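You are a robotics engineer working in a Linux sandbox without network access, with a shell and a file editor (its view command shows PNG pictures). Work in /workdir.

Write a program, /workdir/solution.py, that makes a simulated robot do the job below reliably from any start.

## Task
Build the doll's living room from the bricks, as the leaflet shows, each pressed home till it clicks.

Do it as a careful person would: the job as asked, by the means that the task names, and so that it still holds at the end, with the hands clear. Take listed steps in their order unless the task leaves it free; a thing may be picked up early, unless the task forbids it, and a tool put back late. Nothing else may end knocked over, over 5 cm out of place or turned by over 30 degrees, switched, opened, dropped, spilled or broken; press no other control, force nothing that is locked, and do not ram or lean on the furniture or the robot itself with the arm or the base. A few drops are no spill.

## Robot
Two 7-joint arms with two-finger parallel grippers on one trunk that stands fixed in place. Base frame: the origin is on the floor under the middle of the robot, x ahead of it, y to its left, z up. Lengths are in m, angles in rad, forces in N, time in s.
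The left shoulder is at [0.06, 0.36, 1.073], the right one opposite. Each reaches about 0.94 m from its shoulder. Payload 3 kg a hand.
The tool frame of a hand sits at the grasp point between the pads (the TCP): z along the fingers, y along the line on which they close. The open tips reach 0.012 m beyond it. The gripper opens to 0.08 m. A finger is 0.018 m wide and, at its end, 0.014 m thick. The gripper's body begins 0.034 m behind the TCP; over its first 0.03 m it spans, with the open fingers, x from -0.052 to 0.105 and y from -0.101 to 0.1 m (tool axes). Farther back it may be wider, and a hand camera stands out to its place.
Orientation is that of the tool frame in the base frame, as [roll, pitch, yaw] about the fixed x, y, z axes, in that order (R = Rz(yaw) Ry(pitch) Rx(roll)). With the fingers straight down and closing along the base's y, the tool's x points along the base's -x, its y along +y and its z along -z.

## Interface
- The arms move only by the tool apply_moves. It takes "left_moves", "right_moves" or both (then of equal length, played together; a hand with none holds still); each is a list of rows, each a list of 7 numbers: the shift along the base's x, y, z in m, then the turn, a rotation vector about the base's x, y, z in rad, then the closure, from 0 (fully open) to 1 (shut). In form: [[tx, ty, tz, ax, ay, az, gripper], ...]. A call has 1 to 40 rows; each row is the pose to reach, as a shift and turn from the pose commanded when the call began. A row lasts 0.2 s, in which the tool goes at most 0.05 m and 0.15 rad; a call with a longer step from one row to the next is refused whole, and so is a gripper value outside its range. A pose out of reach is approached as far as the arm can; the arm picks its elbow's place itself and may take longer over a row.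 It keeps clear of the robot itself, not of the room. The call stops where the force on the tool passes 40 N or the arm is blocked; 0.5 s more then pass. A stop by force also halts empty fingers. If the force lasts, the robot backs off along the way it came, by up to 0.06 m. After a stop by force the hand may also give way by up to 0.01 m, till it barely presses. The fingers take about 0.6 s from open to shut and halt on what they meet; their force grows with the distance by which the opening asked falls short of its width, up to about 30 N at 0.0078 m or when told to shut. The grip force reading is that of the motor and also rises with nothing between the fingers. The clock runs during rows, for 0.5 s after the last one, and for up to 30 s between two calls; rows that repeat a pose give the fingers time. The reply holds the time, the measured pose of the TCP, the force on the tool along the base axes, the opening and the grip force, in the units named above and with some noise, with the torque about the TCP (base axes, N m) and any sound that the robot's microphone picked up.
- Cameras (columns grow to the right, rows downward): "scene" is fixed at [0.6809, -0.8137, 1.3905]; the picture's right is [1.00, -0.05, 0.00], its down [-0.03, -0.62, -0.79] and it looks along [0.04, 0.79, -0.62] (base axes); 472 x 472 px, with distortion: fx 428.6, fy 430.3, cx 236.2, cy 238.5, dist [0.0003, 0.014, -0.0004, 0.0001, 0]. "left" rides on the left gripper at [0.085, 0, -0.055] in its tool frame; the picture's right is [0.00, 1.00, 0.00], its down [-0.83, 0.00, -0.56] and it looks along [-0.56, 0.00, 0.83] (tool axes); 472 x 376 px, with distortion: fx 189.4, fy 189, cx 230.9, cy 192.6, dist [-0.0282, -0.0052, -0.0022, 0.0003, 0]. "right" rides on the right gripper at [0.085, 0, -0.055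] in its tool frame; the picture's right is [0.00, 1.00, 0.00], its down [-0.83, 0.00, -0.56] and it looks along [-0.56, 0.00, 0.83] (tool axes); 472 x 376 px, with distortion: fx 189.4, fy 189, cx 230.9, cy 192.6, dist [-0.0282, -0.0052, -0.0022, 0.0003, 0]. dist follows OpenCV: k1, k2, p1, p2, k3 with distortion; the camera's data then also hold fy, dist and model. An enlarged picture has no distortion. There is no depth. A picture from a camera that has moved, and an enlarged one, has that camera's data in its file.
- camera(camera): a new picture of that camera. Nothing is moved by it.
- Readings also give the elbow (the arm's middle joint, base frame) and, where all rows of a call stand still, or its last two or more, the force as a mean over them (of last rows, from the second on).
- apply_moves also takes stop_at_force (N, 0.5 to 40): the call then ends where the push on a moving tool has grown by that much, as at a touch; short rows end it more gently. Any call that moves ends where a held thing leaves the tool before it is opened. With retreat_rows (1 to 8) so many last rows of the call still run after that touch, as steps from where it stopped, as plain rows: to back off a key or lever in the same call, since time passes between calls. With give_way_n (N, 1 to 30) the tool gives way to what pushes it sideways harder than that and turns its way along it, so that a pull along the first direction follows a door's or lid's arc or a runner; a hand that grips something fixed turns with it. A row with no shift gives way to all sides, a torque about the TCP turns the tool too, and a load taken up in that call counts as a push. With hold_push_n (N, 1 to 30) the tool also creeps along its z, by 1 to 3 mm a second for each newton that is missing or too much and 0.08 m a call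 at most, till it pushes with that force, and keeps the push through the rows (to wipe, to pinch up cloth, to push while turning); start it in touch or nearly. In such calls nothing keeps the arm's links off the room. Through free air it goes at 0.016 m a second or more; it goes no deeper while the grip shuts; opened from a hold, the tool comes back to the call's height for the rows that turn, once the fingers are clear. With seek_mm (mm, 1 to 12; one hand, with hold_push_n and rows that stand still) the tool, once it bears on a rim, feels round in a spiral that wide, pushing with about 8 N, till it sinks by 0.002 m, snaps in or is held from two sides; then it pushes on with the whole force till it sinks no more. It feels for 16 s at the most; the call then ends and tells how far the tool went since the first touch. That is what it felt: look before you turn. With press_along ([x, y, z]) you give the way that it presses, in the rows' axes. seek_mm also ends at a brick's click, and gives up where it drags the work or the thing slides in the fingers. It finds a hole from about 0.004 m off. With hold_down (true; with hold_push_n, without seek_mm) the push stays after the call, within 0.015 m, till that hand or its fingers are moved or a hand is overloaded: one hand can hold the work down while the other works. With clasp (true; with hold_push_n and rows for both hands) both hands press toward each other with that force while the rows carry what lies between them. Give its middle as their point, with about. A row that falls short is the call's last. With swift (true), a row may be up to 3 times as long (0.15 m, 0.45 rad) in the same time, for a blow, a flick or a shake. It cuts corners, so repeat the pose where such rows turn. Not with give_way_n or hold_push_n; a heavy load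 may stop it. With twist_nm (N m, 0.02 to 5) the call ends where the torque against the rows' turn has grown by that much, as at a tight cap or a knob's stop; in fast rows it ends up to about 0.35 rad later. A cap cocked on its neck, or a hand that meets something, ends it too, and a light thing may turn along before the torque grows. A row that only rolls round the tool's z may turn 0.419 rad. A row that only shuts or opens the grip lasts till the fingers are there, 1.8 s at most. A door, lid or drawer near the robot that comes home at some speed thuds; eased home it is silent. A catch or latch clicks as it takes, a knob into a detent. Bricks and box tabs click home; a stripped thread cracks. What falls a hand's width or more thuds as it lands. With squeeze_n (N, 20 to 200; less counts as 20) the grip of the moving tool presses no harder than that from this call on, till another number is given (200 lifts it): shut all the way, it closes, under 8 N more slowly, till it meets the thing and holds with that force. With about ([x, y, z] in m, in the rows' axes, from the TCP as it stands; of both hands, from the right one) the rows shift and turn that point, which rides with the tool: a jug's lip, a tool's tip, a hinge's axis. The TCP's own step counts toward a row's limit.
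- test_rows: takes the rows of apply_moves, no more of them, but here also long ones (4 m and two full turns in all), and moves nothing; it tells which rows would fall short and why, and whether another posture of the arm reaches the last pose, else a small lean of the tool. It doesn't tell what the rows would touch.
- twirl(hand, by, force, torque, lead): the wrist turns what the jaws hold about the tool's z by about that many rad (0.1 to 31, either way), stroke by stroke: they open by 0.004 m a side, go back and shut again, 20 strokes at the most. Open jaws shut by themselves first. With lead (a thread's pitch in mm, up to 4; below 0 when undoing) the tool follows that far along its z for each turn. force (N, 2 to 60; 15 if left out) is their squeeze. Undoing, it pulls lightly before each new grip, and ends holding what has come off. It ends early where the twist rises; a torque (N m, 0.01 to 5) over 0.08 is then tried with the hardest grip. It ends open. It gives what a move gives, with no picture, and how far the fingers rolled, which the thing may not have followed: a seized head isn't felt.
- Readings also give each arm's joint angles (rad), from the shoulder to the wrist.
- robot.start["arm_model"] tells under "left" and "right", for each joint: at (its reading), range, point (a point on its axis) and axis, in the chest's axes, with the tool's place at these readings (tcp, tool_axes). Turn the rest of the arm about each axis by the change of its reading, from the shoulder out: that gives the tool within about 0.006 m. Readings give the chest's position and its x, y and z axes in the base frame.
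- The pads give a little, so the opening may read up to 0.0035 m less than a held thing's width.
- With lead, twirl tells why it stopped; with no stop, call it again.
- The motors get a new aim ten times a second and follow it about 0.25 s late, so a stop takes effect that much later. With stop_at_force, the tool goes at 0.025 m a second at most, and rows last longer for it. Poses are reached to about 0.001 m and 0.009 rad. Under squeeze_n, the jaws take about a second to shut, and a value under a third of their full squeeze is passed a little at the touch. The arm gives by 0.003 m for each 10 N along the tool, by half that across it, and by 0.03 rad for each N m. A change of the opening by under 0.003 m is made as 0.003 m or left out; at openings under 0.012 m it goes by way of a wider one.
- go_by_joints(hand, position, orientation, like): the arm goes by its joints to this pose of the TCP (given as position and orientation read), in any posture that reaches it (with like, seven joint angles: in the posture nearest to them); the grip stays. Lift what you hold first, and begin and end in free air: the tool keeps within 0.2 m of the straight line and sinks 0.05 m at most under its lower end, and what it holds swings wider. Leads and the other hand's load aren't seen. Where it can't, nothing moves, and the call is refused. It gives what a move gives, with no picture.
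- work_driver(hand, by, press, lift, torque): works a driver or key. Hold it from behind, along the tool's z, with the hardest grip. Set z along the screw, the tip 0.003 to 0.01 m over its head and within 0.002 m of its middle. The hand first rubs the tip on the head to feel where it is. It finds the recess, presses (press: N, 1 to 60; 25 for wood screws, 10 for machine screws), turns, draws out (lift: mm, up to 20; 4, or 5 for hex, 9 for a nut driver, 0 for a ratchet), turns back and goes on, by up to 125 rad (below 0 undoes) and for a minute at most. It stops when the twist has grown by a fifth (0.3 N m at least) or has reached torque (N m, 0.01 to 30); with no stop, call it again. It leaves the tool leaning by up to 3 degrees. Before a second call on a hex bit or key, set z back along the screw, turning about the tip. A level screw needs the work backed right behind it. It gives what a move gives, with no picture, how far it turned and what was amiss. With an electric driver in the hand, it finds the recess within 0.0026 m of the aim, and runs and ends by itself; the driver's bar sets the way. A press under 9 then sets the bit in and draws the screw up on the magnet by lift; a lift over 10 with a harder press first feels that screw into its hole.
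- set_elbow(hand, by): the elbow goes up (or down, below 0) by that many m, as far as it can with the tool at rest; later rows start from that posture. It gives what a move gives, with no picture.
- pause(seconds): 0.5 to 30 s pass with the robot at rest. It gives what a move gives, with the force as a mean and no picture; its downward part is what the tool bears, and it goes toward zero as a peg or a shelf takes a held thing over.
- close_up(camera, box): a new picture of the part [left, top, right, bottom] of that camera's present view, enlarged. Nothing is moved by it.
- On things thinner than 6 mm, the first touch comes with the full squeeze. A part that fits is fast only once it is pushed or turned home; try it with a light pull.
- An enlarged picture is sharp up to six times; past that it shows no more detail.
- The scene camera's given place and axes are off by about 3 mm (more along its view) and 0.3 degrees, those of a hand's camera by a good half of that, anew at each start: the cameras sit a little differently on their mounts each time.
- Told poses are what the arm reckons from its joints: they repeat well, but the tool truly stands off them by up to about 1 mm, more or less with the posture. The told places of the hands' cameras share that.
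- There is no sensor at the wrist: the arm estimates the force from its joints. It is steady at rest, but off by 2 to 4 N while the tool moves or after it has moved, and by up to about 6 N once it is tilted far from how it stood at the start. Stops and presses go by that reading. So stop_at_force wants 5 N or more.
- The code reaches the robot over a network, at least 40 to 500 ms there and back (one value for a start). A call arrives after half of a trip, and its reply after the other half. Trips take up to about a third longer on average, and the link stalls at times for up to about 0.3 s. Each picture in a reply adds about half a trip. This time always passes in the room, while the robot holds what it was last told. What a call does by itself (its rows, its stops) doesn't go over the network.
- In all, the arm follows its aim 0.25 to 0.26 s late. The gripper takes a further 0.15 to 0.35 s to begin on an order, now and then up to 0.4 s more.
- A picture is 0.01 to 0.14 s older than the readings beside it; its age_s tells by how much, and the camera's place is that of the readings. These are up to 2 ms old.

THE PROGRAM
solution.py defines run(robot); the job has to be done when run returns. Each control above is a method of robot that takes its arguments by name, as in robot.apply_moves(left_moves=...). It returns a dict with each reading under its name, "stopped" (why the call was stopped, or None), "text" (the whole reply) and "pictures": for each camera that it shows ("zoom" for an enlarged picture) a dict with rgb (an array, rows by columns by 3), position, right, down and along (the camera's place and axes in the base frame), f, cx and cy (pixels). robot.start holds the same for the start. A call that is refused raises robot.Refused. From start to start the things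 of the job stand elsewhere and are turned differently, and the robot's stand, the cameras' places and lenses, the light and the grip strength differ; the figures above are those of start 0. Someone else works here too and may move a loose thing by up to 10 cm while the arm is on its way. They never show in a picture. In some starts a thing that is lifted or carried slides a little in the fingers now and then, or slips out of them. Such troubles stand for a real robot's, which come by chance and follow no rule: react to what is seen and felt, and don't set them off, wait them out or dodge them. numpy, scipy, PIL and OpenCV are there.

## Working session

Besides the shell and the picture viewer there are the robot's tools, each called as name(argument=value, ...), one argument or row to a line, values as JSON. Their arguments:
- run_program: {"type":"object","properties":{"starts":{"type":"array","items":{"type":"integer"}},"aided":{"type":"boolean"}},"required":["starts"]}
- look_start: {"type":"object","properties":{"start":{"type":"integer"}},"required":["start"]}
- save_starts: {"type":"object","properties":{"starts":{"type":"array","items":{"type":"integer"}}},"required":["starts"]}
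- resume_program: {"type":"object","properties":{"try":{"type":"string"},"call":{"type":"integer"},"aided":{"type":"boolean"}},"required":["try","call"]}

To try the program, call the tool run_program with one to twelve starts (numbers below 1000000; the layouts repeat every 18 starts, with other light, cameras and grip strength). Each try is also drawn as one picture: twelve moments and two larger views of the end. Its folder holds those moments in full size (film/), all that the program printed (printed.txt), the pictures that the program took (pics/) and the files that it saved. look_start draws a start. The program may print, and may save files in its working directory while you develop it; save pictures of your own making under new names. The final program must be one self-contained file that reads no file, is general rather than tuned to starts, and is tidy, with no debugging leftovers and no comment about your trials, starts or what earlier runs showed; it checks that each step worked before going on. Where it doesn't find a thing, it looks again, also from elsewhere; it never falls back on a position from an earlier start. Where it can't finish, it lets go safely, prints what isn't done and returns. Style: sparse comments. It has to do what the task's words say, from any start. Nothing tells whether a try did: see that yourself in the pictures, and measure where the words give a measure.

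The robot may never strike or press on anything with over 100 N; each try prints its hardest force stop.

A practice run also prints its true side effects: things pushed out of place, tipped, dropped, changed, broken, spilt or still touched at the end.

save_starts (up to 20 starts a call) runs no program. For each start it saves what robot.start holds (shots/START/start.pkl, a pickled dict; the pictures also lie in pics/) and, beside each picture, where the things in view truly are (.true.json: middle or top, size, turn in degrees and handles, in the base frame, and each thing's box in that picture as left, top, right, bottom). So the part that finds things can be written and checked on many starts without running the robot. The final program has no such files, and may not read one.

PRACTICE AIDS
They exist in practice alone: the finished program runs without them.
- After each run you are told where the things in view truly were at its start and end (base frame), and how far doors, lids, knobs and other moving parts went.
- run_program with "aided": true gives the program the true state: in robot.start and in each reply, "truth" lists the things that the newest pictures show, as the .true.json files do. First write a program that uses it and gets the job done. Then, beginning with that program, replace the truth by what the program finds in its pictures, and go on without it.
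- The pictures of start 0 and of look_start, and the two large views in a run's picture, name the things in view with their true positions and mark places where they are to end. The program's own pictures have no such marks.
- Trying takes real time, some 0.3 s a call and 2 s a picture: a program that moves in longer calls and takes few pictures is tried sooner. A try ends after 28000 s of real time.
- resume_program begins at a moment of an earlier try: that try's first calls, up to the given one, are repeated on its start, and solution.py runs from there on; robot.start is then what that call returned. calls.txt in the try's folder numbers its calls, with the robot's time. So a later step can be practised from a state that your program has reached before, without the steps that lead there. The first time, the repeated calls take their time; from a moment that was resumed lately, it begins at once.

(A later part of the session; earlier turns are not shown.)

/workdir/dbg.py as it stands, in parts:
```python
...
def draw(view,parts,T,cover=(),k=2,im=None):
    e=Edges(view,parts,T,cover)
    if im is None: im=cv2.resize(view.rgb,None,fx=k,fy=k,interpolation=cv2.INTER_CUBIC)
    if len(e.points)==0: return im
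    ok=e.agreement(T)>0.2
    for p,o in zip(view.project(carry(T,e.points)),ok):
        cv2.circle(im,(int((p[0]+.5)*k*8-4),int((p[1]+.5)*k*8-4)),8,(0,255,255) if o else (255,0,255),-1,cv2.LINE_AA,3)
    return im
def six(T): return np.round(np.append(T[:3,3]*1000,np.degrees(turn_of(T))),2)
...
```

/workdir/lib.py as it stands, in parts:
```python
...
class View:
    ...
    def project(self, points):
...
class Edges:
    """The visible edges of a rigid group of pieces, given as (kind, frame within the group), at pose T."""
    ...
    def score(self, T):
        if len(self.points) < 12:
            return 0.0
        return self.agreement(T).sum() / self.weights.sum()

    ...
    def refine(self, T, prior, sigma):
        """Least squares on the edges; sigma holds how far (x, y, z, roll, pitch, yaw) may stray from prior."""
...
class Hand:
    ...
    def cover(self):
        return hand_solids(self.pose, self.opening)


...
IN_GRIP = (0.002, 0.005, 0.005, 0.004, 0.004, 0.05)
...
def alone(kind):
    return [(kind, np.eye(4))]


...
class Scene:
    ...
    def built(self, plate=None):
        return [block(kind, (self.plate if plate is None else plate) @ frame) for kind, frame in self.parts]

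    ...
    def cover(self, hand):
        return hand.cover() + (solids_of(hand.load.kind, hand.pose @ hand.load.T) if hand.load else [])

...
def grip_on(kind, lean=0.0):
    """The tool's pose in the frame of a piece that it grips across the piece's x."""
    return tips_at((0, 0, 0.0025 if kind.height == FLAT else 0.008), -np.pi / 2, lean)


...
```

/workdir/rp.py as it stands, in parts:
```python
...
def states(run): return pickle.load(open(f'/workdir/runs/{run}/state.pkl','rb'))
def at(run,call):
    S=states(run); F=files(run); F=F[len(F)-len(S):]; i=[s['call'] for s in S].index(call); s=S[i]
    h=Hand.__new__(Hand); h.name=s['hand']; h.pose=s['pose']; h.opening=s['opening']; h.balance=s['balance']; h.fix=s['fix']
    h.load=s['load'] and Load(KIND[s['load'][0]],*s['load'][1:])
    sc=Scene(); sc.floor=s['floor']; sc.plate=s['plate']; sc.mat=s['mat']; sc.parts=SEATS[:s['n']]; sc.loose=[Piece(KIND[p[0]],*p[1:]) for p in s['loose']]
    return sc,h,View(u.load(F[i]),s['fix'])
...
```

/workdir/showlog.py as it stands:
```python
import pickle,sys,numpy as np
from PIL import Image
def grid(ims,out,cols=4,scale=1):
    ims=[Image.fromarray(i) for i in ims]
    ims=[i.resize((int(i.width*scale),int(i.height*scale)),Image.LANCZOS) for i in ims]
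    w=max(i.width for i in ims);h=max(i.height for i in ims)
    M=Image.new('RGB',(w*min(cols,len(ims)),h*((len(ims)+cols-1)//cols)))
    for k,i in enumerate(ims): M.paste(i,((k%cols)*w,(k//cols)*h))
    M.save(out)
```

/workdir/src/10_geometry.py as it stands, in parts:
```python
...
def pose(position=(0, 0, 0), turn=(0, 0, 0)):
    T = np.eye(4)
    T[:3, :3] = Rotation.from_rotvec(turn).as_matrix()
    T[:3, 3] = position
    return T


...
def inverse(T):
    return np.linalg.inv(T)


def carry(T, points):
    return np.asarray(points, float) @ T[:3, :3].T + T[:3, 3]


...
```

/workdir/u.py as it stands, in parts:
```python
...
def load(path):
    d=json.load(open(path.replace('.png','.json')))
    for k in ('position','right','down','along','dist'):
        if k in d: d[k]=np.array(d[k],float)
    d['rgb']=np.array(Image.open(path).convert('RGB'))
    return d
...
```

```bash
cd /workdir && cat debug_tail.py ed.py brief.py lg.sh rp.py t11.py; ls runs; ls runs/011_start101 | head
```

```text
import time as _time, pickle as _pickle, traceback as _tb
_LOG = []
_STATE = []
_T = [0.0, 0]
def _log(*a):
    _LOG.append('%6.1f #%d ' % (_T[0], _T[1]) + ' '.join(str(x) for x in a))
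def _six(T):
    return '[%s | %s]' % (' '.join('%.2f' % v for v in T[:3, 3] * 1000), ' '.join('%.2f' % v for v in np.degrees(turn_of(T))))
class _Spy:
    def __init__(self, robot):
        self._r = robot; self.start = robot.start; self.Refused = robot.Refused
    def __getattr__(self, name):
        f = getattr(self._r, name)
        def g(**kw):
            r = f(**kw); _T[1] += 1
            _T[0] = r.get('time_s', _T[0])
            extra = [l for l in r['text'].split('\n') if l.startswith(('heard', 'stopped'))]
            if name == 'apply_moves':
                h = 'left' if 'left_moves' in kw else 'right'; rows = kw[h + '_moves']
                _log('  mv', h[0], len(rows), np.round(np.array(rows[-1][:3]) * 1000, 1), np.round(np.degrees(rows[-1][3:6]), 1), '->', r[h + '_position'], 'F', r[h + '_contact_force'], 'o', r[h + '_opening'], r[h + '_grasp_force'], {k: v for k, v in kw.items() if 'moves' not in k} or '', extra or '')
            else:
                _log('  ' + name, kw, extra or '')
            return r
        return g
_fit = fit
def fit(view, parts, guess, sigma, *a, **k):
    T, s = _fit(view, parts, guess, sigma, *a, **k)
    import sys
    who = sys._getframe(1).f_code.co_name
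    if who != 'identify': _log('    fit', who, parts[0][0].name, _six(inverse(guess) @ T), '%.2f' % s)
    return T, s
_cm = colour_misfit
def colour_misfit(*a):
    v = _cm(*a); _log('    misfit %.4f' % v); return v
_sm = solve_mount
def solve_mount(*a):
    v = _sm(*a); _log('    mount', _six(v[0]), '%.2f' % v[1], 'floor %.4f' % a[2]); return v
def _wrap(cls, name, before=None, after=None):
    f = getattr(cls, name)
    def g(self, *a, **k):
        if before: _log(name, before(self, *a))
        try:
            v = f(self, *a, **k)
        except Setback as e:
            if not hasattr(e, 'told'): e.told = 1; _log('SETBACK in', name, e)
            raise
        if after: _log('   ', name, '=>', after(self, v, *a))
        return v
    setattr(cls, name, g)
_wrap(Builder, 'add', lambda s, k, seat: '======== %d %s %s' % (20 - len(s.todo), k.name, _six(seat)))
_wrap(Builder, 'pick', lambda s, k, g: '%s %s cost %.2f final %s gap %.3f heading %.0f tilt %.0f' % (g.hand.name, _six(g.piece.T), g.cost, g.final, g.gap, np.degrees(g.hand.heading(g.tool)), np.degrees(tilt_of(g.tool @ DOWN))))
_wrap(Builder, 'slide_plate', lambda s, v: '%s from %s' % (v, _six(s.scene.plate)), lambda s, r, v: _six(s.scene.plate))
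for _n in ('put_down', 'set_on', 'recover', 'calibrate', 'take_stock', 'take_off', 'clear_away', 'make_fast', 'check_model', 'survey', 'withdraw'): _wrap(Builder, _n, lambda s, *a: '')
_wrap(Hand, 'press', lambda s, *a: str(a), lambda s, v, *a: v)
_wrap(Scene, 'see_load', None, lambda s, v, h, view: '%s %s' % (v, _six(grip_on(h.load.kind) @ h.load.T)))
_wrap(Builder, 'line_up', None, lambda s, v, h, f: 'off ' + _six(inverse(s.scene.plate @ f) @ h.pose @ h.load.T))
_wrap(Builder, 'contact', None, lambda s, v, *a: v[0].name + _six(v[1] @ DOWN))
_wrap(Scene, 'see_seat', None, lambda s, v, *a: None if v is None else _six(v))
_wrap(Scene, 'identify', None, lambda s, v, h, view, p: '%s %.0f %.0f %.0f z %.1f d %.1f %.2f' % (v[0].kind.name, v[0].T[0, 3] * 1000, v[0].T[1, 3] * 1000, np.degrees(yaw_of(v[0].T)), (v[0].T[2, 3] - s.floor) * 1000, apart(p.T, v[0].T) * 1000, v[1]))
_look = Hand.look
_B = []
def _look2(self, *a, **k):
    v = _look(self, *a, **k); s = _B[0].scene
    _STATE.append(dict(call=_T[1], hand=self.name, fix=self.fix, pose=self.pose, opening=self.opening, balance=self.balance, load=self.load and (self.load.kind.name, *self.load[1:]), plate=s.plate, floor=s.floor, mat=s.mat, n=len(s.parts), loose=[(p.kind.name, *p[1:]) for p in s.loose]))
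    return v
Hand.look = _look2
_init = Builder.__init__
def _init2(self, robot):
    _B.append(self); _init(self, robot)
Builder.__init__ = _init2
_run = run
def run(robot):
    np.set_printoptions(suppress=True, linewidth=200)
    t = _time.time()
    try:
        _run(_Spy(robot))
    except Exception:
        _log(_tb.format_exc()); print(_tb.format_exc()[-500:])
    print('clicks', sum(h.clicks for h in _B[0].hands), 'pulled', _B[0].pulled.round(3))
    open('log.txt', 'w').write('\n'.join(_LOG) + '\n'); _pickle.dump(_STATE, open('state.pkl', 'wb'))
    print('sim %.0f real %.0f' % (_T[0], _time.time() - t))
def sub(f,a,b,n=1):
    s=open(f).read(); assert a in s,(f,a); open(f,'w').write(s.replace(a,b) if n==0 else s.replace(a,b,n))
def between(f,a,b,new):
    s=open(f).read(); i=s.index(a); j=s.index(b,i) if b else len(s); open(f,'w').write(s[:i]+new+s[j:])
G='src/10_geometry.py'; V='src/20_vision.py'; C='src/30_colour.py'; H='src/40_hand.py'; S='src/50_scene.py'; J='src/60_job.py'; D='debug_tail.py'
import sys,re
for run in sys.argv[1:]:
    L=open(f'/workdir/runs/{run}/log.txt').read().split('\n'); out=[]; cur=''; pressing=False
    for l in L:
        m=re.match(r'\s*([\d.]+) #(\d+) (.*)',l)
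        if not m: continue
        t,c,r=m.groups(); r=r.strip()
        if r.startswith('add ====='): out.append(cur); cur='#%s %s'%(c,r[13:r.index('[')])
        elif r.startswith('pick'): cur+=r.split()[1][0].upper()+('' if 'True' in r else '(lean)')+' '
        elif r.startswith(('slide_plate [','put_down','take_off','clear_away')): cur+='<%s #%s> '%(r[:26].strip(),c)
        elif r.startswith('SETBACK'): cur+='<<%s #%s>> '%(r[11:],c)
        elif r.startswith('fit'):
            s=float(r.split()[-1])
            if s<0.75: cur+='%s:%.2f#%s '%(r.split()[1][-5:],s,c)
        elif r.startswith('close_up'): cur+='z'
        elif r.startswith('see_load =>'): load=r[r.index('['):]
        elif r.startswith('line_up =>'): off=r[15:]
        elif r.startswith('press ('): pressing=True; cur+=' '+(off if 'off' in dir() else '')+' P['; off=''
        elif r.startswith('press =>'): pressing=False; cur+='] '
        elif pressing and r.startswith('mv'):
            z=re.search(r'-> \[.*?, .*?, (.*?)\] F \[(.*?), (.*?), (.*?)\]',r); cur+='%.1f/%.0f%s '%(float(z[1])*1000-745.8,float(z[4]),'!'*r.count('click'))
        elif r.startswith('see_seat =>'): cur+='S'+r[12:]+' '
        elif 'heard' in r or ('stopped' in r and 'as much as' not in r): cur+='{%s #%s} '%(r[r.rindex('[',0,r.index('heard' if 'heard' in r else 'stopped')):][:110],c)
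    out.append(cur); print(run); print('\n'.join(out))
#!/bin/bash
awk -v a=$2 -v b=$3 '{n=substr($2,2)+0} n>=a && n<=b' /workdir/runs/$1/log.txt | sed 's/-0\. /0 /g; s/{.stop_at_force.: 7}/G/; s/stopped in row.*as much as was asked.*/TOUCH/; s/  */ /g' | cut -c1-${4:-150}
from dbg import *
import glob,u,sys
KIND={k.name:k for k in LOOSE_KINDS}
SEATS=[(BASE,np.eye(4))]+[(k,seat_of(k,*p)) for _,k,*p in LEAFLET]
def files(run): return [f for f in sorted(glob.glob(f'/workdir/runs/{run}/pics/*.png'),key=lambda f:int(f.split('/')[-1].split('_')[0])) if '/000_' not in f]
def states(run): return pickle.load(open(f'/workdir/runs/{run}/state.pkl','rb'))
def at(run,call):
    S=states(run); F=files(run); F=F[len(F)-len(S):]; i=[s['call'] for s in S].index(call); s=S[i]
    h=Hand.__new__(Hand); h.name=s['hand']; h.pose=s['pose']; h.opening=s['opening']; h.balance=s['balance']; h.fix=s['fix']
    h.load=s['load'] and Load(KIND[s['load'][0]],*s['load'][1:])
    sc=Scene(); sc.floor=s['floor']; sc.plate=s['plate']; sc.mat=s['mat']; sc.parts=SEATS[:s['n']]; sc.loose=[Piece(KIND[p[0]],*p[1:]) for p in s['loose']]
    return sc,h,View(u.load(F[i]),s['fix'])
if __name__=='__main__':
    ims=[at(sys.argv[1],int(c))[2].rgb for c in sys.argv[2:]]
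    montage(ims,'v/a.png',min(3,len(ims)),1 if len(ims)>2 else 1.5)
import re,numpy as np,sys
from rp import *
for run in sys.argv[1:]:
    S=states(run); z=None; rows=[]; cur=None; pressing=False; grip=None
    for l in open(f'runs/{run}/log.txt'):
        m=re.match(r'\s*([\d.]+) #(\d+) (.*)',l)
        if not m: continue
        c=int(m[2]); r=m[3].strip()
        if r.startswith('add ====='): name=r[13:r.index('[')]
        elif r.startswith('mv'):
            q=re.search(r'mv (\w).*-> \[(.*?), (.*?), (.*?)\] F \[(.*?), (.*?), (.*?)\]',r); z=float(q[4])*1000; h=q[1]
            if pressing and cur: cur['p'].append((z,float(q[7]),'click' in r))
        elif r.startswith('see_load => True'): load=r[r.index('['):]
        elif r.startswith('line_up =>'): cur=dict(name=name,h=h,c=c,z=z,off=np.array(r[16:-1].replace('|','').split(),float),p=[],load=load); pressing=True
        elif r.startswith('press =>') and cur:
            pressing=False; p=cur['p']; click=any(x[2] for x in p)
            zend=[x for x in p if x[2]][0][0] if click else p[-2][0]
            if 'tile' not in name: print(run[4:],'#%d'%cur['c'],name[:16].ljust(16),cur['h'],'off',cur['off'][:3],'click' if click else 'STUCK','travel %.1f'%(cur['z']-zend),'err %.1f'%(cur['off'][2]-(cur['z']-zend)-(0 if click else 4.2)),cur['load'])
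            cur=None
002_start1
003_start11
004_start11
005_start11
006_start11
007_start0
008_start10
008_start29
008_start5
009_start11
010_start0
010_start10
010_start11
010_start5
011_start10
011_start101
011_start102
011_start103
011_start104
011_start105
calls.txt
film
film.png
log.txt
pics
printed.txt
solution.py
state.pkl
```

```bash
cd /workdir && python3 t11.py 011_start10 011_start101 011_start102 011_start103 011_start104 011_start105 | grep -E "1x4|STUCK" | cut -c1-170; ls v | head -30
```

```text
start10 #373 10 red 1x4 brick l off [0.07 0.43 5.48] STUCK travel 2.3 err -1.0 [-0.03 -0.18 2.02 | -0.13 -0.00 -0.03]
start10 #410 10 red 1x4 brick l off [0.38 0.13 4.74] STUCK travel 1.4 err -0.9 [-0.08 -0.02 1.49 | -0.02 0.00 -0.10]
start10 #469 10 red 1x4 brick l off [-0.04 -0.32  4.9 ] STUCK travel 4.3 err -3.6 [-0.01 0.83 2.09 | -0.04 -0.02 -0.04]
start10 #501 11 red 1x4 brick l off [-0.14 -0.24  5.29] STUCK travel 4.4 err -3.3 [-0.12 0.91 2.09 | -0.05 -0.04 0.21]
start101 #56 0 red 2x3 brick  l off [-0.18  0.52  5.52] STUCK travel 2.2 err -0.9 [0.05 -1.09 0.70 | 0.22 -0.08 -0.30]
start101 #390 10 red 1x4 brick l off [0.54 0.14 5.68] STUCK travel 2.9 err -1.4 [0.05 -1.36 0.12 | -0.02 0.18 0.08]
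start101 #451 10 red 1x4 brick l off [ 0.1  -0.12  5.59] STUCK travel 2.2 err -0.8 [0.02 -1.15 -0.84 | -0.03 0.15 0.01]
start101 #510 10 red 1x4 brick l off [-0.24  0.12  6.48] STUCK travel 3.7 err -1.4 [0.05 -1.58 0.04 | -0.04 0.08 0.04]
start101 #569 10 red 1x4 brick l off [-0.14  0.18  6.15] STUCK travel 3.0 err -1.0 [0.04 -1.29 -0.51 | -0.07 0.10 0.03]
start101 #635 10 red 1x4 brick l off [0.57 0.29 5.59] click travel 5.4 err 0.2 [0.16 0.03 0.56 | 0.12 0.17 0.14]
start101 #657 11 red 1x4 brick l off [0.24 0.05 6.04] click travel 6.0 err 0.0 [0.12 0.92 -0.64 | 0.15 0.09 0.57]
start102 #363 10 red 1x4 brick l off [-0.12 -0.13  6.15] click travel 6.3 err -0.2 [0.12 -0.37 0.71 | -0.08 0.02 -0.12]
start102 #387 11 red 1x4 brick l off [-0.3  -0.43  6.1 ] click travel 6.4 err -0.3 [-0.00 -0.17 -0.30 | -0.29 0.12 0.04]
start103 #315 10 red 1x4 brick l off [0.1  0.4  5.44] click travel 5.4 err 0.0 [-0.14 0.02 1.00 | -0.31 0.05 -0.05]
start103 #335 11 red 1x4 brick l off [-0.16 -0.02  5.34] click travel 5.4 err -0.1 [-0.22 0.92 1.66 | -0.10 0.07 0.35]
start104 #411 10 red 1x4 brick l off [-0.11  0.51  5.62] STUCK travel 2.9 err -1.5 [0.21 -0.71 0.24 | -0.06 0.06 -0.30]
start104 #472 10 red 1x4 brick l off [0.25 0.41 6.  ] STUCK travel 3.6 err -1.8 [0.21 -1.35 -0.26 | -0.02 0.01 -0.19]
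start104 #534 10 red 1x4 brick l off [0.41 0.26 6.12] STUCK travel 3.6 err -1.7 [0.26 -1.42 -2.67 | -0.14 0.01 -0.15]
start104 #597 10 red 1x4 brick l off [0.08 0.59 5.57] STUCK travel 2.8 err -1.4 [0.25 -1.09 0.30 | -0.09 -0.04 -0.13]
start104 #644 10 red 1x4 brick l off [-0.06 -0.05  5.69] STUCK travel 2.6 err -1.1 [0.31 -1.47 0.54 | -0.03 0.08 0.01]
start104 #704 10 red 1x4 brick l off [-0.14 -0.5   5.73] STUCK travel 3.0 err -1.5 [0.20 -1.13 -1.89 | 0.06 0.03 -0.26]
start105 #86 1 red 2x3 brick  r off [-0.38  0.84  5.48] STUCK travel 1.4 err -0.1 [0.07 -0.20 0.28 | 0.17 -0.15 0.52]
a.png
all.png
left_0.png
left_1.png
right_0.png
right_1.png
scene_0.png
scene_1.png
```

View /workdir/runs/010_start0/film.png

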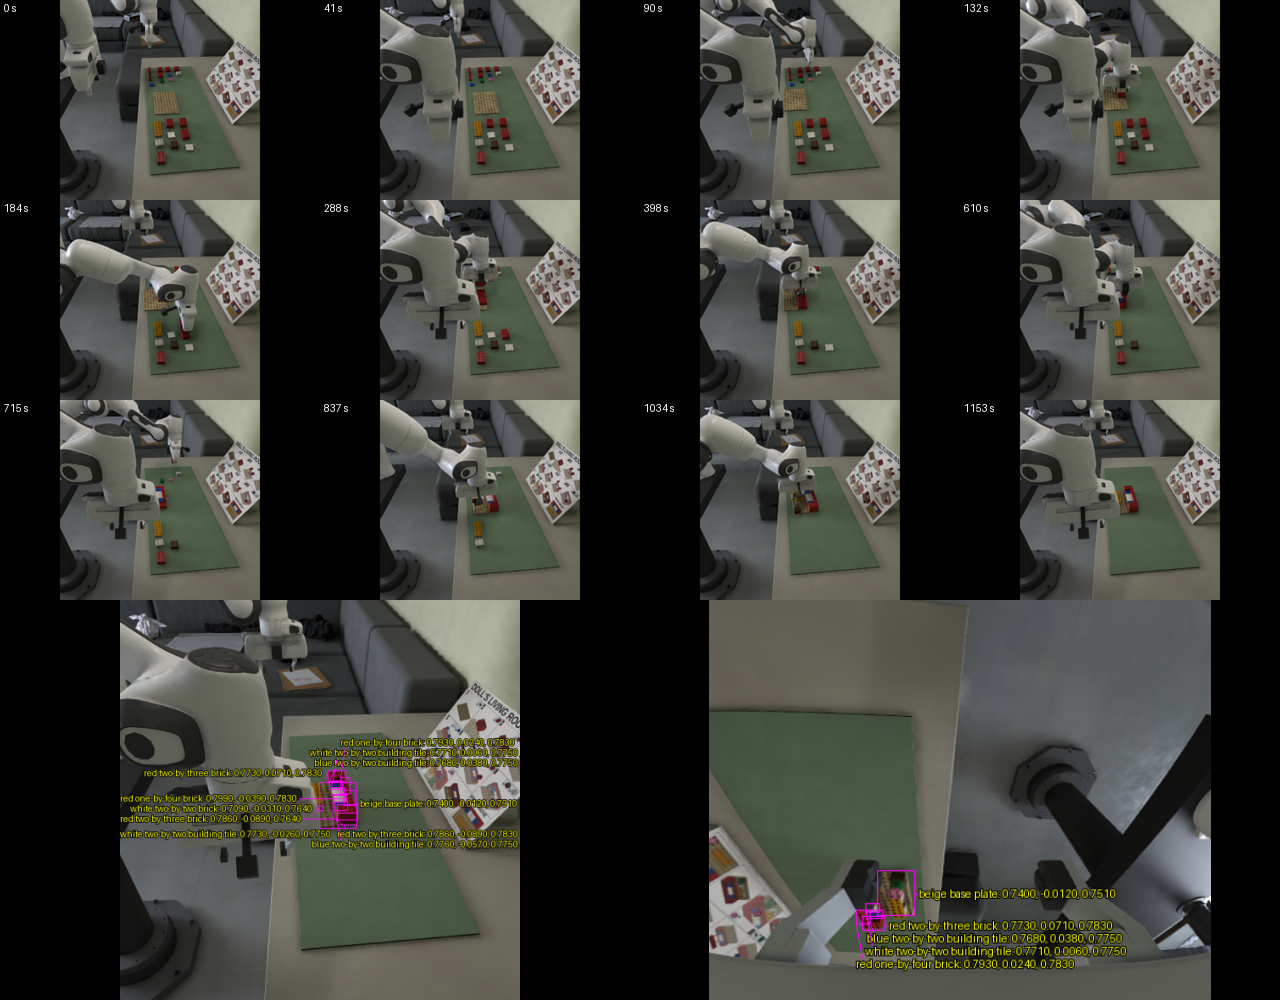

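```bash
cd /workdir && python3 brief.py 011_start101 011_start104 | grep -E "1x4|start" | cut -c1-900; cat seat.py; cat dbg.py
```

```text
011_start101
#373 10 red 1x4 brick L zzzz [0.54 0.14 5.68 | -0.35 -0.73 0.21] P[48.5/-0 48.4/7 48.4/14 48.3/21 48.3/29 48.2/35 48.3/-1 ] zS[0.40 0.58 2.64 | -0.72 -0.12 0.14]   P[65.3/1 65.3/9 65.3/17 65.3/24 65.2/32 65.2/37 65.4/-0 ] zS[0.38 1.00 2.71 | -1.11 -0.25 0.01]   P[65.3/4 65.2/12 65.2/19 65.2/26 65.1/34 65.1/38 65.3/3 ] zS[0.53 1.00 2.69 | -1.03 -0.21 0.00] <take_off #424> <<make_fast the red 1x4 brick did not go home #427>> <put_down #430> 
#436 10 red 1x4 brick L zzz [0.10 -0.12 5.59 | -0.26 -0.74 0.00] P[49.6/0 49.6/8 49.6/16 49.5/24 49.4/31 49.4/32 49.5/1 ] zS[-0.03 0.03 2.61 | -0.46 -0.16 0.07]   P[65.3/2 65.3/10 65.3/17 65.3/24 65.2/33 65.2/38 65.2/1 ] zS[0.07 0.83 2.85 | -1.07 -0.12 -0.04]   P[65.3/2 65.3/11 65.3/18 65.3/26 65.2/33 65.2/36 65.3/2 ] zS[0.14 0.86 2.85 | -1.06 -0.03 -0.04] <take_off #485> <<make_fast the red 1x4 brick did not go home #488>> <put_down #491> 
#497 10 red 1x4 brick L zz [-0.24 0.12 6.48 | -0.46 -0.66 0.26] P[48.4/0 48.4/7 48.4/15 48.3/22 48.3/30 48.2/33 48.4/0 ] zS[0.65 0.34 2.52 | -0.47 -0.31 0.27]   P[65.2/3 65.1/11 65.1/18 65.0/25 65.0/33 65.0/37 65.1/2 ] zS[0.67 0.46 2.86 | -0.75 -0.21 -0.15]   P[65.2/1 65.2/8 65.2/15 65.2/23 65.1/30 65.1/38 65.2/2 ] zS[0.79 -0.03 2.38 | -0.43 -0.38 0.02] <take_off #544> <<make_fast the red 1x4 brick did not go home #547>> <put_down #550> 
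#556 10 red 1x4 brick L zz [-0.14 0.18 6.15 | -0.38 -0.71 -0.04] P[49.1/0 49.1/9 49.1/17 49.0/23 48.9/31 48.9/33 49.1/0 ] zS[0.67 -0.16 2.38 | -0.54 -0.44 -0.02]   P[65.3/2 65.3/9 65.3/16 65.2/24 65.2/33 65.2/37 65.3/0 ] zS[0.83 0.03 2.60 | -0.91 -0.50 -0.06]   P[65.3/4 65.3/11 65.3/18 65.3/25 65.2/32 65.1/4 90.3/-1 ] zS[0.50 0.38 2.73 | -1.14 0.00 0.09] <take_off #602> <<make_fast the red 1x4 brick did not go home #605>> <put_down #608> 
#614 10 red 1x4 brick L zzzzzz [0.57 0.29 5.59 | -0.49 -1.65 0.67] P[48.2/-0 47.4/6 44.8/9! 44.8/-2 ] zS[-0.28 0.29 0.50 | 0.20 1.46 0.10] 
#642 11 red 1x4 brick L {['heard: pop'] #647} zzz [0.24 0.05 6.04 | -0.58 -1.76 0.40] P[49.5/1 49.0/9 46.3/11 46.1/18! 46.1/1 ] zS[-0.29 -0.07 -0.14 | -0.04 0.08 0.06] 
011_start104
#396 10 red 1x4 brick L zzz [-0.11 0.51 5.62 | 0.02 0.03 -0.45] P[48.9/0 48.7/7 48.7/17 48.6/22 48.6/30 48.5/34 48.5/1 ] zS[-0.04 -0.23 2.63 | -1.25 0.20 -0.43]   P[65.9/3 65.8/10 65.8/17 65.8/25 65.8/32 65.8/39 66.0/2 ] zS[-0.15 0.19 2.76 | -1.12 0.13 -0.46]   P[65.9/3 65.8/10 65.8/17 65.8/25 65.8/34 65.8/38 65.9/1 ] zS[-0.29 0.43 2.87 | -1.11 0.08 -0.42] <take_off #445> <<make_fast the red 1x4 brick did not go home #448>> plate:0.74#451 <put_down #451> 
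#457 10 red 1x4 brick L zzz [0.25 0.41 6.00 | -0.02 0.11 -0.13] P[49.0/2 48.9/8 48.9/18 48.8/25 48.8/32 48.7/34 48.7/3 ] zS[0.52 0.22 2.83 | -0.99 0.26 -0.15]   P[65.8/2 65.7/10 65.7/17 65.7/24 65.7/34 65.7/36 65.7/39 65.7/0 ] zS[0.48 1.07 2.56 | -1.00 -0.33 -0.07]   P[65.7/4 65.7/12 65.6/20 65.6/27 65.6/34 65.5/39 66.0/0 ] zS[0.07 1.61 2.35 | -0.80 -0.07 -0.06] <take_off #507> <<make_fast the red 1x4 brick did not go home #510>> plate:0.74#513 <put_down #513> 
#519 10 red 1x4 brick L zzz [0.41 0.26 6.12 | 0.13 -0.29 -0.16] P[51.7/1 51.7/8 51.6/17 51.6/24 51.4/32 51.4/34 51.5/3 ] zS[-0.20 0.20 2.44 | -1.13 0.04 -0.29]   P[65.9/1 65.8/9 65.8/16 65.8/24 65.8/31 65.8/38 65.9/1 ] zS[-0.15 0.22 2.66 | -1.29 0.15 -0.27]   P[65.9/2 65.9/10 65.8/17 65.8/24 65.8/32 65.8/39 65.9/2 ] zS[-0.28 0.51 2.82 | -1.27 0.05 -0.36] <take_off #568> <<make_fast the red 1x4 brick did not go home #571>> plate:0.74#574 <put_down #574> 
#580 10 red 1x4 brick L zzzz [0.08 0.59 5.57 | 0.24 -0.21 -0.45] P[48.9/1 48.8/8 48.7/16 48.7/24 48.6/29 48.5/34 48.7/2 ] zS[-0.03 0.70 2.53 | -1.27 -0.03 -0.48]   P[65.9/3 65.8/10 65.8/17 65.8/26 65.8/34 65.8/37 65.8/4 91.6/0 ] zS[0.41 1.56 3.09 | -0.57 -0.38 -0.31] <take_off #619> <<make_fast the red 1x4 brick did not go home #622>> plate:0.74#625 <put_down #625> 
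#631 10 red 1x4 brick L zz [-0.06 -0.05 5.69 | -0.28 -0.70 0.16] P[48.5/1 48.4/8 48.3/16 48.3/24 48.2/31 48.2/35 48.1/2 ] zS[0.30 0.72 3.28 | -0.78 0.63 -0.05]   P[65.9/2 65.9/9 65.9/16 65.8/23 65.8/31 65.8/37 65.9/0 ] zS[0.37 1.00 3.46 | -0.74 0.46 -0.01]   P[65.7/4 65.7/11 65.7/19 65.6/26 65.6/33 66.1/5 91.1/1 ] zS[-0.03 0.44 3.10 | -0.88 -0.05 -0.16] <take_off #677> <<make_fast the red 1x4 brick did not go home #680>> plate:0.74#683 <put_down #683> 
#689 10 red 1x4 brick L zzz [-0.14 -0.50 5.73 | -0.42 -1.82 0.15] P[50.9/3 50.9/11 50.9/17 50.8/25 50.7/32 50.6/35 50.6/2 ] zS[0.19 0.12 2.65 | -0.98 0.07 0.18]   P[65.8/2 65.7/10 65.7/17 65.7/24 65.7/33 65.7/38 65.8/2 ] zS[0.12 0.61 3.10 | -0.91 0.39 0.05]   P[66.0/5 65.8/12 65.8/19 65.8/26 65.8/33 66.0/5 90.4/-1 ] zS[0.42 0.37 2.67 | -0.69 0.08 0.05] <take_off #737> <<make_fast the red 1x4 brick did not go home #740>> <put_down #743> 
#749 10 red 1x4 brick L zzzzzzzzzz<<line_up the red 1x4 brick can't be lined up #779>> plate:0.74#782 <put_down #782> 
#788 10 red 1x4 brick L zzzzzzzzzz<<line_up the red 1x4 brick can't be lined up #818>> plate:0.73#821 <put_down #821> 
from rp import *
ims=[]
for a in sys.argv[1:]:
    r,c=a.split(':'); sc,h,v=at(r,int(c)); cover=sc.cover(h); n=len(sc.parts); kind,frame=SEATS[n]
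    seat=sc.plate@frame
    ims.append(cv2.resize(v.rgb,None,fx=2,fy=2,interpolation=cv2.INTER_CUBIC))
    T,s=fit(v,sc.parts,sc.on_floor(sc.plate),ON_MAT,(0.003,0.003,0.002),0.02,cover=cover+([] if h.load else solids_of(kind,seat))); print(a,s)
    im=draw(v,sc.parts,T,cover+([] if h.load else solids_of(kind,seat)))
    ims.append(im)
montage(ims,'v/a.png',2,0.9)
import pickle,numpy as np,cv2,time
from lib import *
from showlog import grid as montage
def draw(view,parts,T,cover=(),k=2,im=None):
    e=Edges(view,parts,T,cover)
    if im is None: im=cv2.resize(view.rgb,None,fx=k,fy=k,interpolation=cv2.INTER_CUBIC)
    if len(e.points)==0: return im
    ok=e.agreement(T)>0.2
    for p,o in zip(view.project(carry(T,e.points)),ok):
        cv2.circle(im,(int((p[0]+.5)*k*8-4),int((p[1]+.5)*k*8-4)),8,(0,255,255) if o else (255,0,255),-1,cv2.LINE_AA,3)
    return im
def six(T): return np.round(np.append(T[:3,3]*1000,np.degrees(turn_of(T))),2)
np.set_printoptions(suppress=True,linewidth=160)
RUNS=['007_start0','008_start5','008_start10','008_start29']
def logs(r): return pickle.load(open(f'/workdir/runs/{r}/log.pkl','rb'))
PAL=np.array([(0,0,0),(60,60,90),(90,130,90),(150,150,150),(255,255,255),(210,190,120),(220,0,0),(0,60,255),(100,50,10),(255,150,0),(0,255,0),(255,120,200)],np.uint8)
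```

```bash
cd /workdir && ./lg.sh 011_start101 378 412 170; sed -n 385,400p runs/011_start101/calls.txt | cut -c1-200; python3 - <<'E'
from rp import *
S=states('011_start101'); print([s['call'] for s in S if 375<s['call']<430])
E
```

```text
 609.3 #378 mv l 3 [0. 0. 0.] [0 0 0.] -> [0.6964, 0.3204, 0.7647] F [0.3, 1.8, -0.1] o 0.0148 34.5 
 609.3 #378 set_on 
 611.0 #379 mv l 5 [ 0. 0. 44.9] [0 0. 0.] -> [0.6957, 0.321, 0.8099] F [1.2, 2.0, -1.3] o 0.0148 34.8 
 613.8 #380 mv l 11 [ 54.9 -330.6 -0.3] [0 0. -3.2] -> [0.7506, -0.0104, 0.8096] F [0.4, 1.7, 0.4] o 0.0148 35.2 
 613.8 #381 camera {'camera': 'left'} 
 613.8 #381 fit see_load red 1x4 brick [-0.16 -0.60 0.08 | 0.46 0.06 0.09] 0.89
 613.8 #381 fit see_load red 1x4 brick [0.02 -0.60 -0.15 | 0.00 0.01 0.02] 0.84
 613.8 #381 see_load => True [-0.15 -1.21 -0.08 | 0.00 0.01 0.02]
 613.8 #381 fit track_plate base plate [-0.08 0.30 0.54 | -0.00 -0.01 0.09] 0.85
 613.8 #381 misfit 0.0000
 615.6 #382 mv l 1 [0.2 3.1 0.4] [ 0. 0 0.1] -> [0.7512, -0.0068, 0.8095] F [0.8, 0.8, 0.3] o 0.0148 35.3 
 617.2 #383 mv l 5 [ -0.4 -0.5 -11.9] [0 0 0.] -> [0.7507, -0.0081, 0.7981] F [1.8, 1.2, -0.1] o 0.0148 35.3 G 
 617.2 #384 close_up {'camera': 'left', 'box': [101, 152, 359, 358]} 
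 617.2 #384 fit see_load red 1x4 brick [0.12 1.40 1.02 | 0.28 0.28 0.36] 0.88
 617.2 #384 fit see_load red 1x4 brick [0.09 -0.18 -0.06 | 0.02 0.04 0.34] 0.88
 617.2 #384 see_load => True [0.07 0.02 0.88 | 0.02 0.05 0.36]
 617.2 #384 fit track_plate base plate [0.29 -0.17 0.30 | 0.03 0.03 0.01] 0.92
 617.2 #384 misfit 0.0000
 619.2 #385 mv l 4 [-2.1 0. -2. ] [ 0. 0. -0.] -> [0.7491, -0.0075, 0.7958] F [1.1, 2.3, -0.7] o 0.0148 34.9 
 619.2 #386 close_up {'camera': 'left', 'box': [99, 151, 362, 360]} 
 619.2 #386 fit see_load red 1x4 brick [-0.07 -1.31 -0.71 | -0.28 0.20 -0.28] 0.87
 619.2 #386 fit see_load red 1x4 brick [0.04 0.01 -0.08 | -0.02 0.04 -0.28] 0.87
 619.2 #386 see_load => True [0.05 -1.28 0.10 | 0.00 0.09 0.08]
 619.2 #386 fit track_plate base plate [0.01 0.11 0.44 | 0.02 0.04 -0.01] 0.89
 619.2 #386 misfit 0.0000
 620.5 #387 mv l 1 [-0.7 0.6 1.1] [0 0. 0.] -> [0.7478, -0.0074, 0.7969] F [1.2, 2.1, -1.7] o 0.0148 35.3 
 620.5 #388 close_up {'camera': 'left', 'box': [101, 152, 360, 358]} 
 620.5 #388 fit see_load red 1x4 brick [-0.06 -0.02 0.05 | -0.03 0.22 0.00] 0.89
 620.5 #388 fit see_load red 1x4 brick [0.05 -0.07 -0.04 | -0.01 0.04 0.00] 0.89
 620.5 #388 see_load => True [0.05 -1.37 0.11 | -0.01 0.14 0.08]
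 620.5 #388 fit track_plate base plate [-0.85 -0.03 0.36 | 0.01 0.05 -0.04] 0.91
 620.5 #388 misfit 0.0000
 621.9 #389 mv l 1 [0.1 0.6 0. ] [0 0. 0.] -> [0.7484, -0.0067, 0.7969] F [0.9, 1.9, -0.9] o 0.0148 35.1 
 621.9 #390 close_up {'camera': 'left', 'box': [101, 153, 360, 359]} 
 621.9 #390 fit see_load red 1x4 brick [-0.05 0.00 0.01 | -0.08 0.20 -0.02] 0.87
 621.9 #390 fit see_load red 1x4 brick [0.05 0.01 -0.01 | -0.02 0.04 -0.00] 0.87
 621.9 #390 see_load => True [0.05 -1.36 0.12 | -0.02 0.18 0.08]
 621.9 #390 fit track_plate base plate [0.27 -0.07 0.34 | 0.02 0.05 0.02] 0.91
 621.9 #390 misfit 0.0000
 621.9 #390 line_up => off [0.54 0.14 5.68 | -0.35 -0.73 0.21]
 621.9 #390 press (np.float64(0.0028778120385379168), 35)
 623.9 #391 mv l 4 [ 0. 0. -2.9] [0 0. -0.] -> [0.7483, -0.0064, 0.7943] F [0.3, 2.0, -0.3] o 0.0148 34.8 
 625.5 #392 mv l 5 [-0.9 0.5 -5.1] [0 0. -0.] -> [0.7486, -0.0064, 0.7942] F [-1.2, 2.8, 7.0] o 0.0148 35.2 
 627.1 #393 mv l 5 [-0.9 0.5 -5.1] [0 0. -0.] -> [0.7486, -0.0064, 0.7942] F [-1.8, 3.2, 13.6] o 0.0148 34.7 
 628.8 #394 mv l 5 [-0.9 0.5 -5.1] [0 0. -0.] -> [0.7486, -0.0064, 0.7941] F [-2.5, 1.8, 20.7] o 0.0148 34.9 
 630.4 #395 mv l 5 [-0.9 0.5 -5.1] [0 0. -0.] -> [0.7486, -0.0065, 0.7941] F [-2.9, 3.8, 29.1] o 0.0148 35.1 
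 631.9 #396 mv l 4 [-0.6 0.3 -3.2] [0 0. -0.] -> [0.7486, -0.0065, 0.794] F [-3.6, 3.2, 34.9] o 0.0148 35.0 
 634.3 #397 mv l 9 [ 4.4 -2.1 23.7] [ 0. 0. -0.] -> [0.7486, -0.0062, 0.7941] F [-0.7, 0.7, -0.6] o 0.0148 35.0 
 634.3 #397 press => None
 635.8 #398 mv l 3 [0. 0. 0.] [0 0. -0.] -> [0.7486, -0.0062, 0.7941] F [-0.7, 0.4, -1.5] o 0.0238 0.0 
 635.8 #398 make_fast 
 637.2 #399 mv l 4 [ 0. 0. 27.2] [0 0. -0.] -> [0.7486, -0.006, 0.8213] F [0.6, 0.9, -1.3] o 0.0238 0.0 
 637.2 #400 close_up {'camera': 'left', 'box': [118, 131, 340, 308]} 
 637.2 #400 fit see_seat base plate [-0.25 0.03 0.39 | 0.03 -0.01 -0.05] 0.91
 637.2 #400 fit see_seat red 1x4 brick [0.40 0.58 2.64 | -0.72 -0.12 0.14] 0.95
 637.2 #400 see_seat => [0.40 0.58 2.64 | -0.72 -0.12 0.14]
 639.9 #401 mv l 3 [0. 0. 0.] [0 0 -0.] -> [0.7484, -0.0061, 0.821] F [0.6, 0.8, -1.3] o 0.0 27.4 
 640.8 #402 mv l 1 [-0.4 -2.1 -7.4] [ 0. 0. -0.1] -> [0.7477, -0.0089, 0.8139] F [0.4, 0.7, -0.8] o 0.0 27.6 
 640.8 #402 press (0.004, 38)
 642.4 #403 mv l 5 [ 0. 0. -4.] [0 0. 0.] -> [0.7479, -0.0085, 0.8111] F [0.1, 1.1, 1.0] o 0.0 27.3 
 644.0 #404 mv l 5 [-0.9 0.5 -5.1] [0 0. 0.] -> [0.7479, -0.0085, 0.8111] F [-0.6, 0.9, 8.9] o 0.0 27.2 
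 645.7 #405 mv l 5 [-0.9 0.5 -5.1] [0 0. 0.] -> [0.7479, -0.0085, 0.8111] F [-1.8, 1.0, 16.7] o 0.0 26.7 
 647.3 #406 mv l 5 [-0.9 0.5 -5.1] [0 0. 0.] -> [0.7479, -0.0085, 0.8111] F [-1.7, 2.0, 24.0] o 0.0 27.2 
 649.0 #407 mv l 5 [-0.9 0.5 -5.1] [0 0. 0.] -> [0.7479, -0.0085, 0.811] F [-3.6, 2.4, 31.5] o 0.0 26.7 
 650.4 #408 mv l 4 [-0.7 0.4 -3.6] [0 0. 0.] -> [0.7479, -0.0085, 0.811] F [-4.4, 2.2, 37.0] o 0.0 27.5 
 652.9 #409 mv l 9 [ 4.5 -1.9 25.2] [0 0 -0.] -> [0.7479, -0.0082, 0.8112] F [-0.1, 0.8, -0.4] o 0.0 27.7 
 652.9 #409 press => None
 653.7 #410 mv l 1 [ 0. 0. 10.] [0 0. 0.] -> [0.7477, -0.008, 0.8205] F [-0.1, 0.3, -0.7] o 0.0 27.3 
 655.4 #411 mv l 3 [0. 0. 0.] [ 0. 0 -0.] -> [0.7477, -0.0082, 0.8216] F [-0.1, 0.3, -0.5] o 0.04 0.0 
 655.4 #412 close_up {'camera': 'left', 'box': [118, 127, 342, 305]} 
 655.4 #412 fit see_seat base plate [0.29 0.11 0.47 | 0.05 -0.00 0.04] 0.90
 655.4 #412 fit see_seat red 1x4 brick [0.38 1.00 2.71 | -1.11 -0.25 0.01] 0.95
 655.4 #412 see_seat => [0.38 1.00 2.71 | -1.11 -0.25 0.01]
385 619.2 s apply_moves
386 619.3 s close_up
387 620.5 s apply_moves
388 620.7 s close_up
389 621.9 s apply_moves
390 622.0 s close_up
391 623.9 s apply_moves
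392 625.5 s apply_moves
393 627.1 s apply_moves
394 628.8 s apply_moves
395 630.4 s apply_moves
396 631.9 s apply_moves
397 634.3 s apply_moves
398 635.8 s apply_moves
399 637.2 s apply_moves
400 637.4 s close_up
[381, 384, 386, 388, 390, 400, 412, 424]
```

```bash
cd /workdir && cat > t12.py <<'E'
from rp import *
sc,h,v=at('011_start101',390)
kind=h.load.kind; cover=h.cover()+sc.built()
g=inverse(grip_on(kind))
ims=[]
for y,z in ((0.0,0.0009),(-0.0013,0.0001)):
    T=h.pose@g@pose((0,y,z))
    for _ in range(2):
        e=Edges(v,alone(kind),T,cover); T=e.refine(T,T,IN_GRIP)
    print(six(grip_on(kind)@inverse(h.pose)@T), e.score(T), len(e.points))
    im=draw(v,alone(kind),T,cover,k=4)
    c=(v.project(carry(T,(0,0,0.01)))*4).astype(int)
    ims.append(im[max(c[1]-550,0):c[1]+450,c[0]-250:c[0]+250])
im=cv2.resize(v.rgb,None,fx=4,fy=4,interpolation=cv2.INTER_CUBIC); ims.append(im[max(c[1]-550,0):c[1]+450,c[0]-250:c[0]+250])
montage(ims,'v/a.png',3,1)
E
python3 t12.py
```

```text
[ 0.08 -1.4   0.09 -0.05  0.09  0.07] 0.8752969121140143 190
[ 0.08 -1.38  0.11 -0.04  0.09  0.08] 0.8723897911832946 194
```

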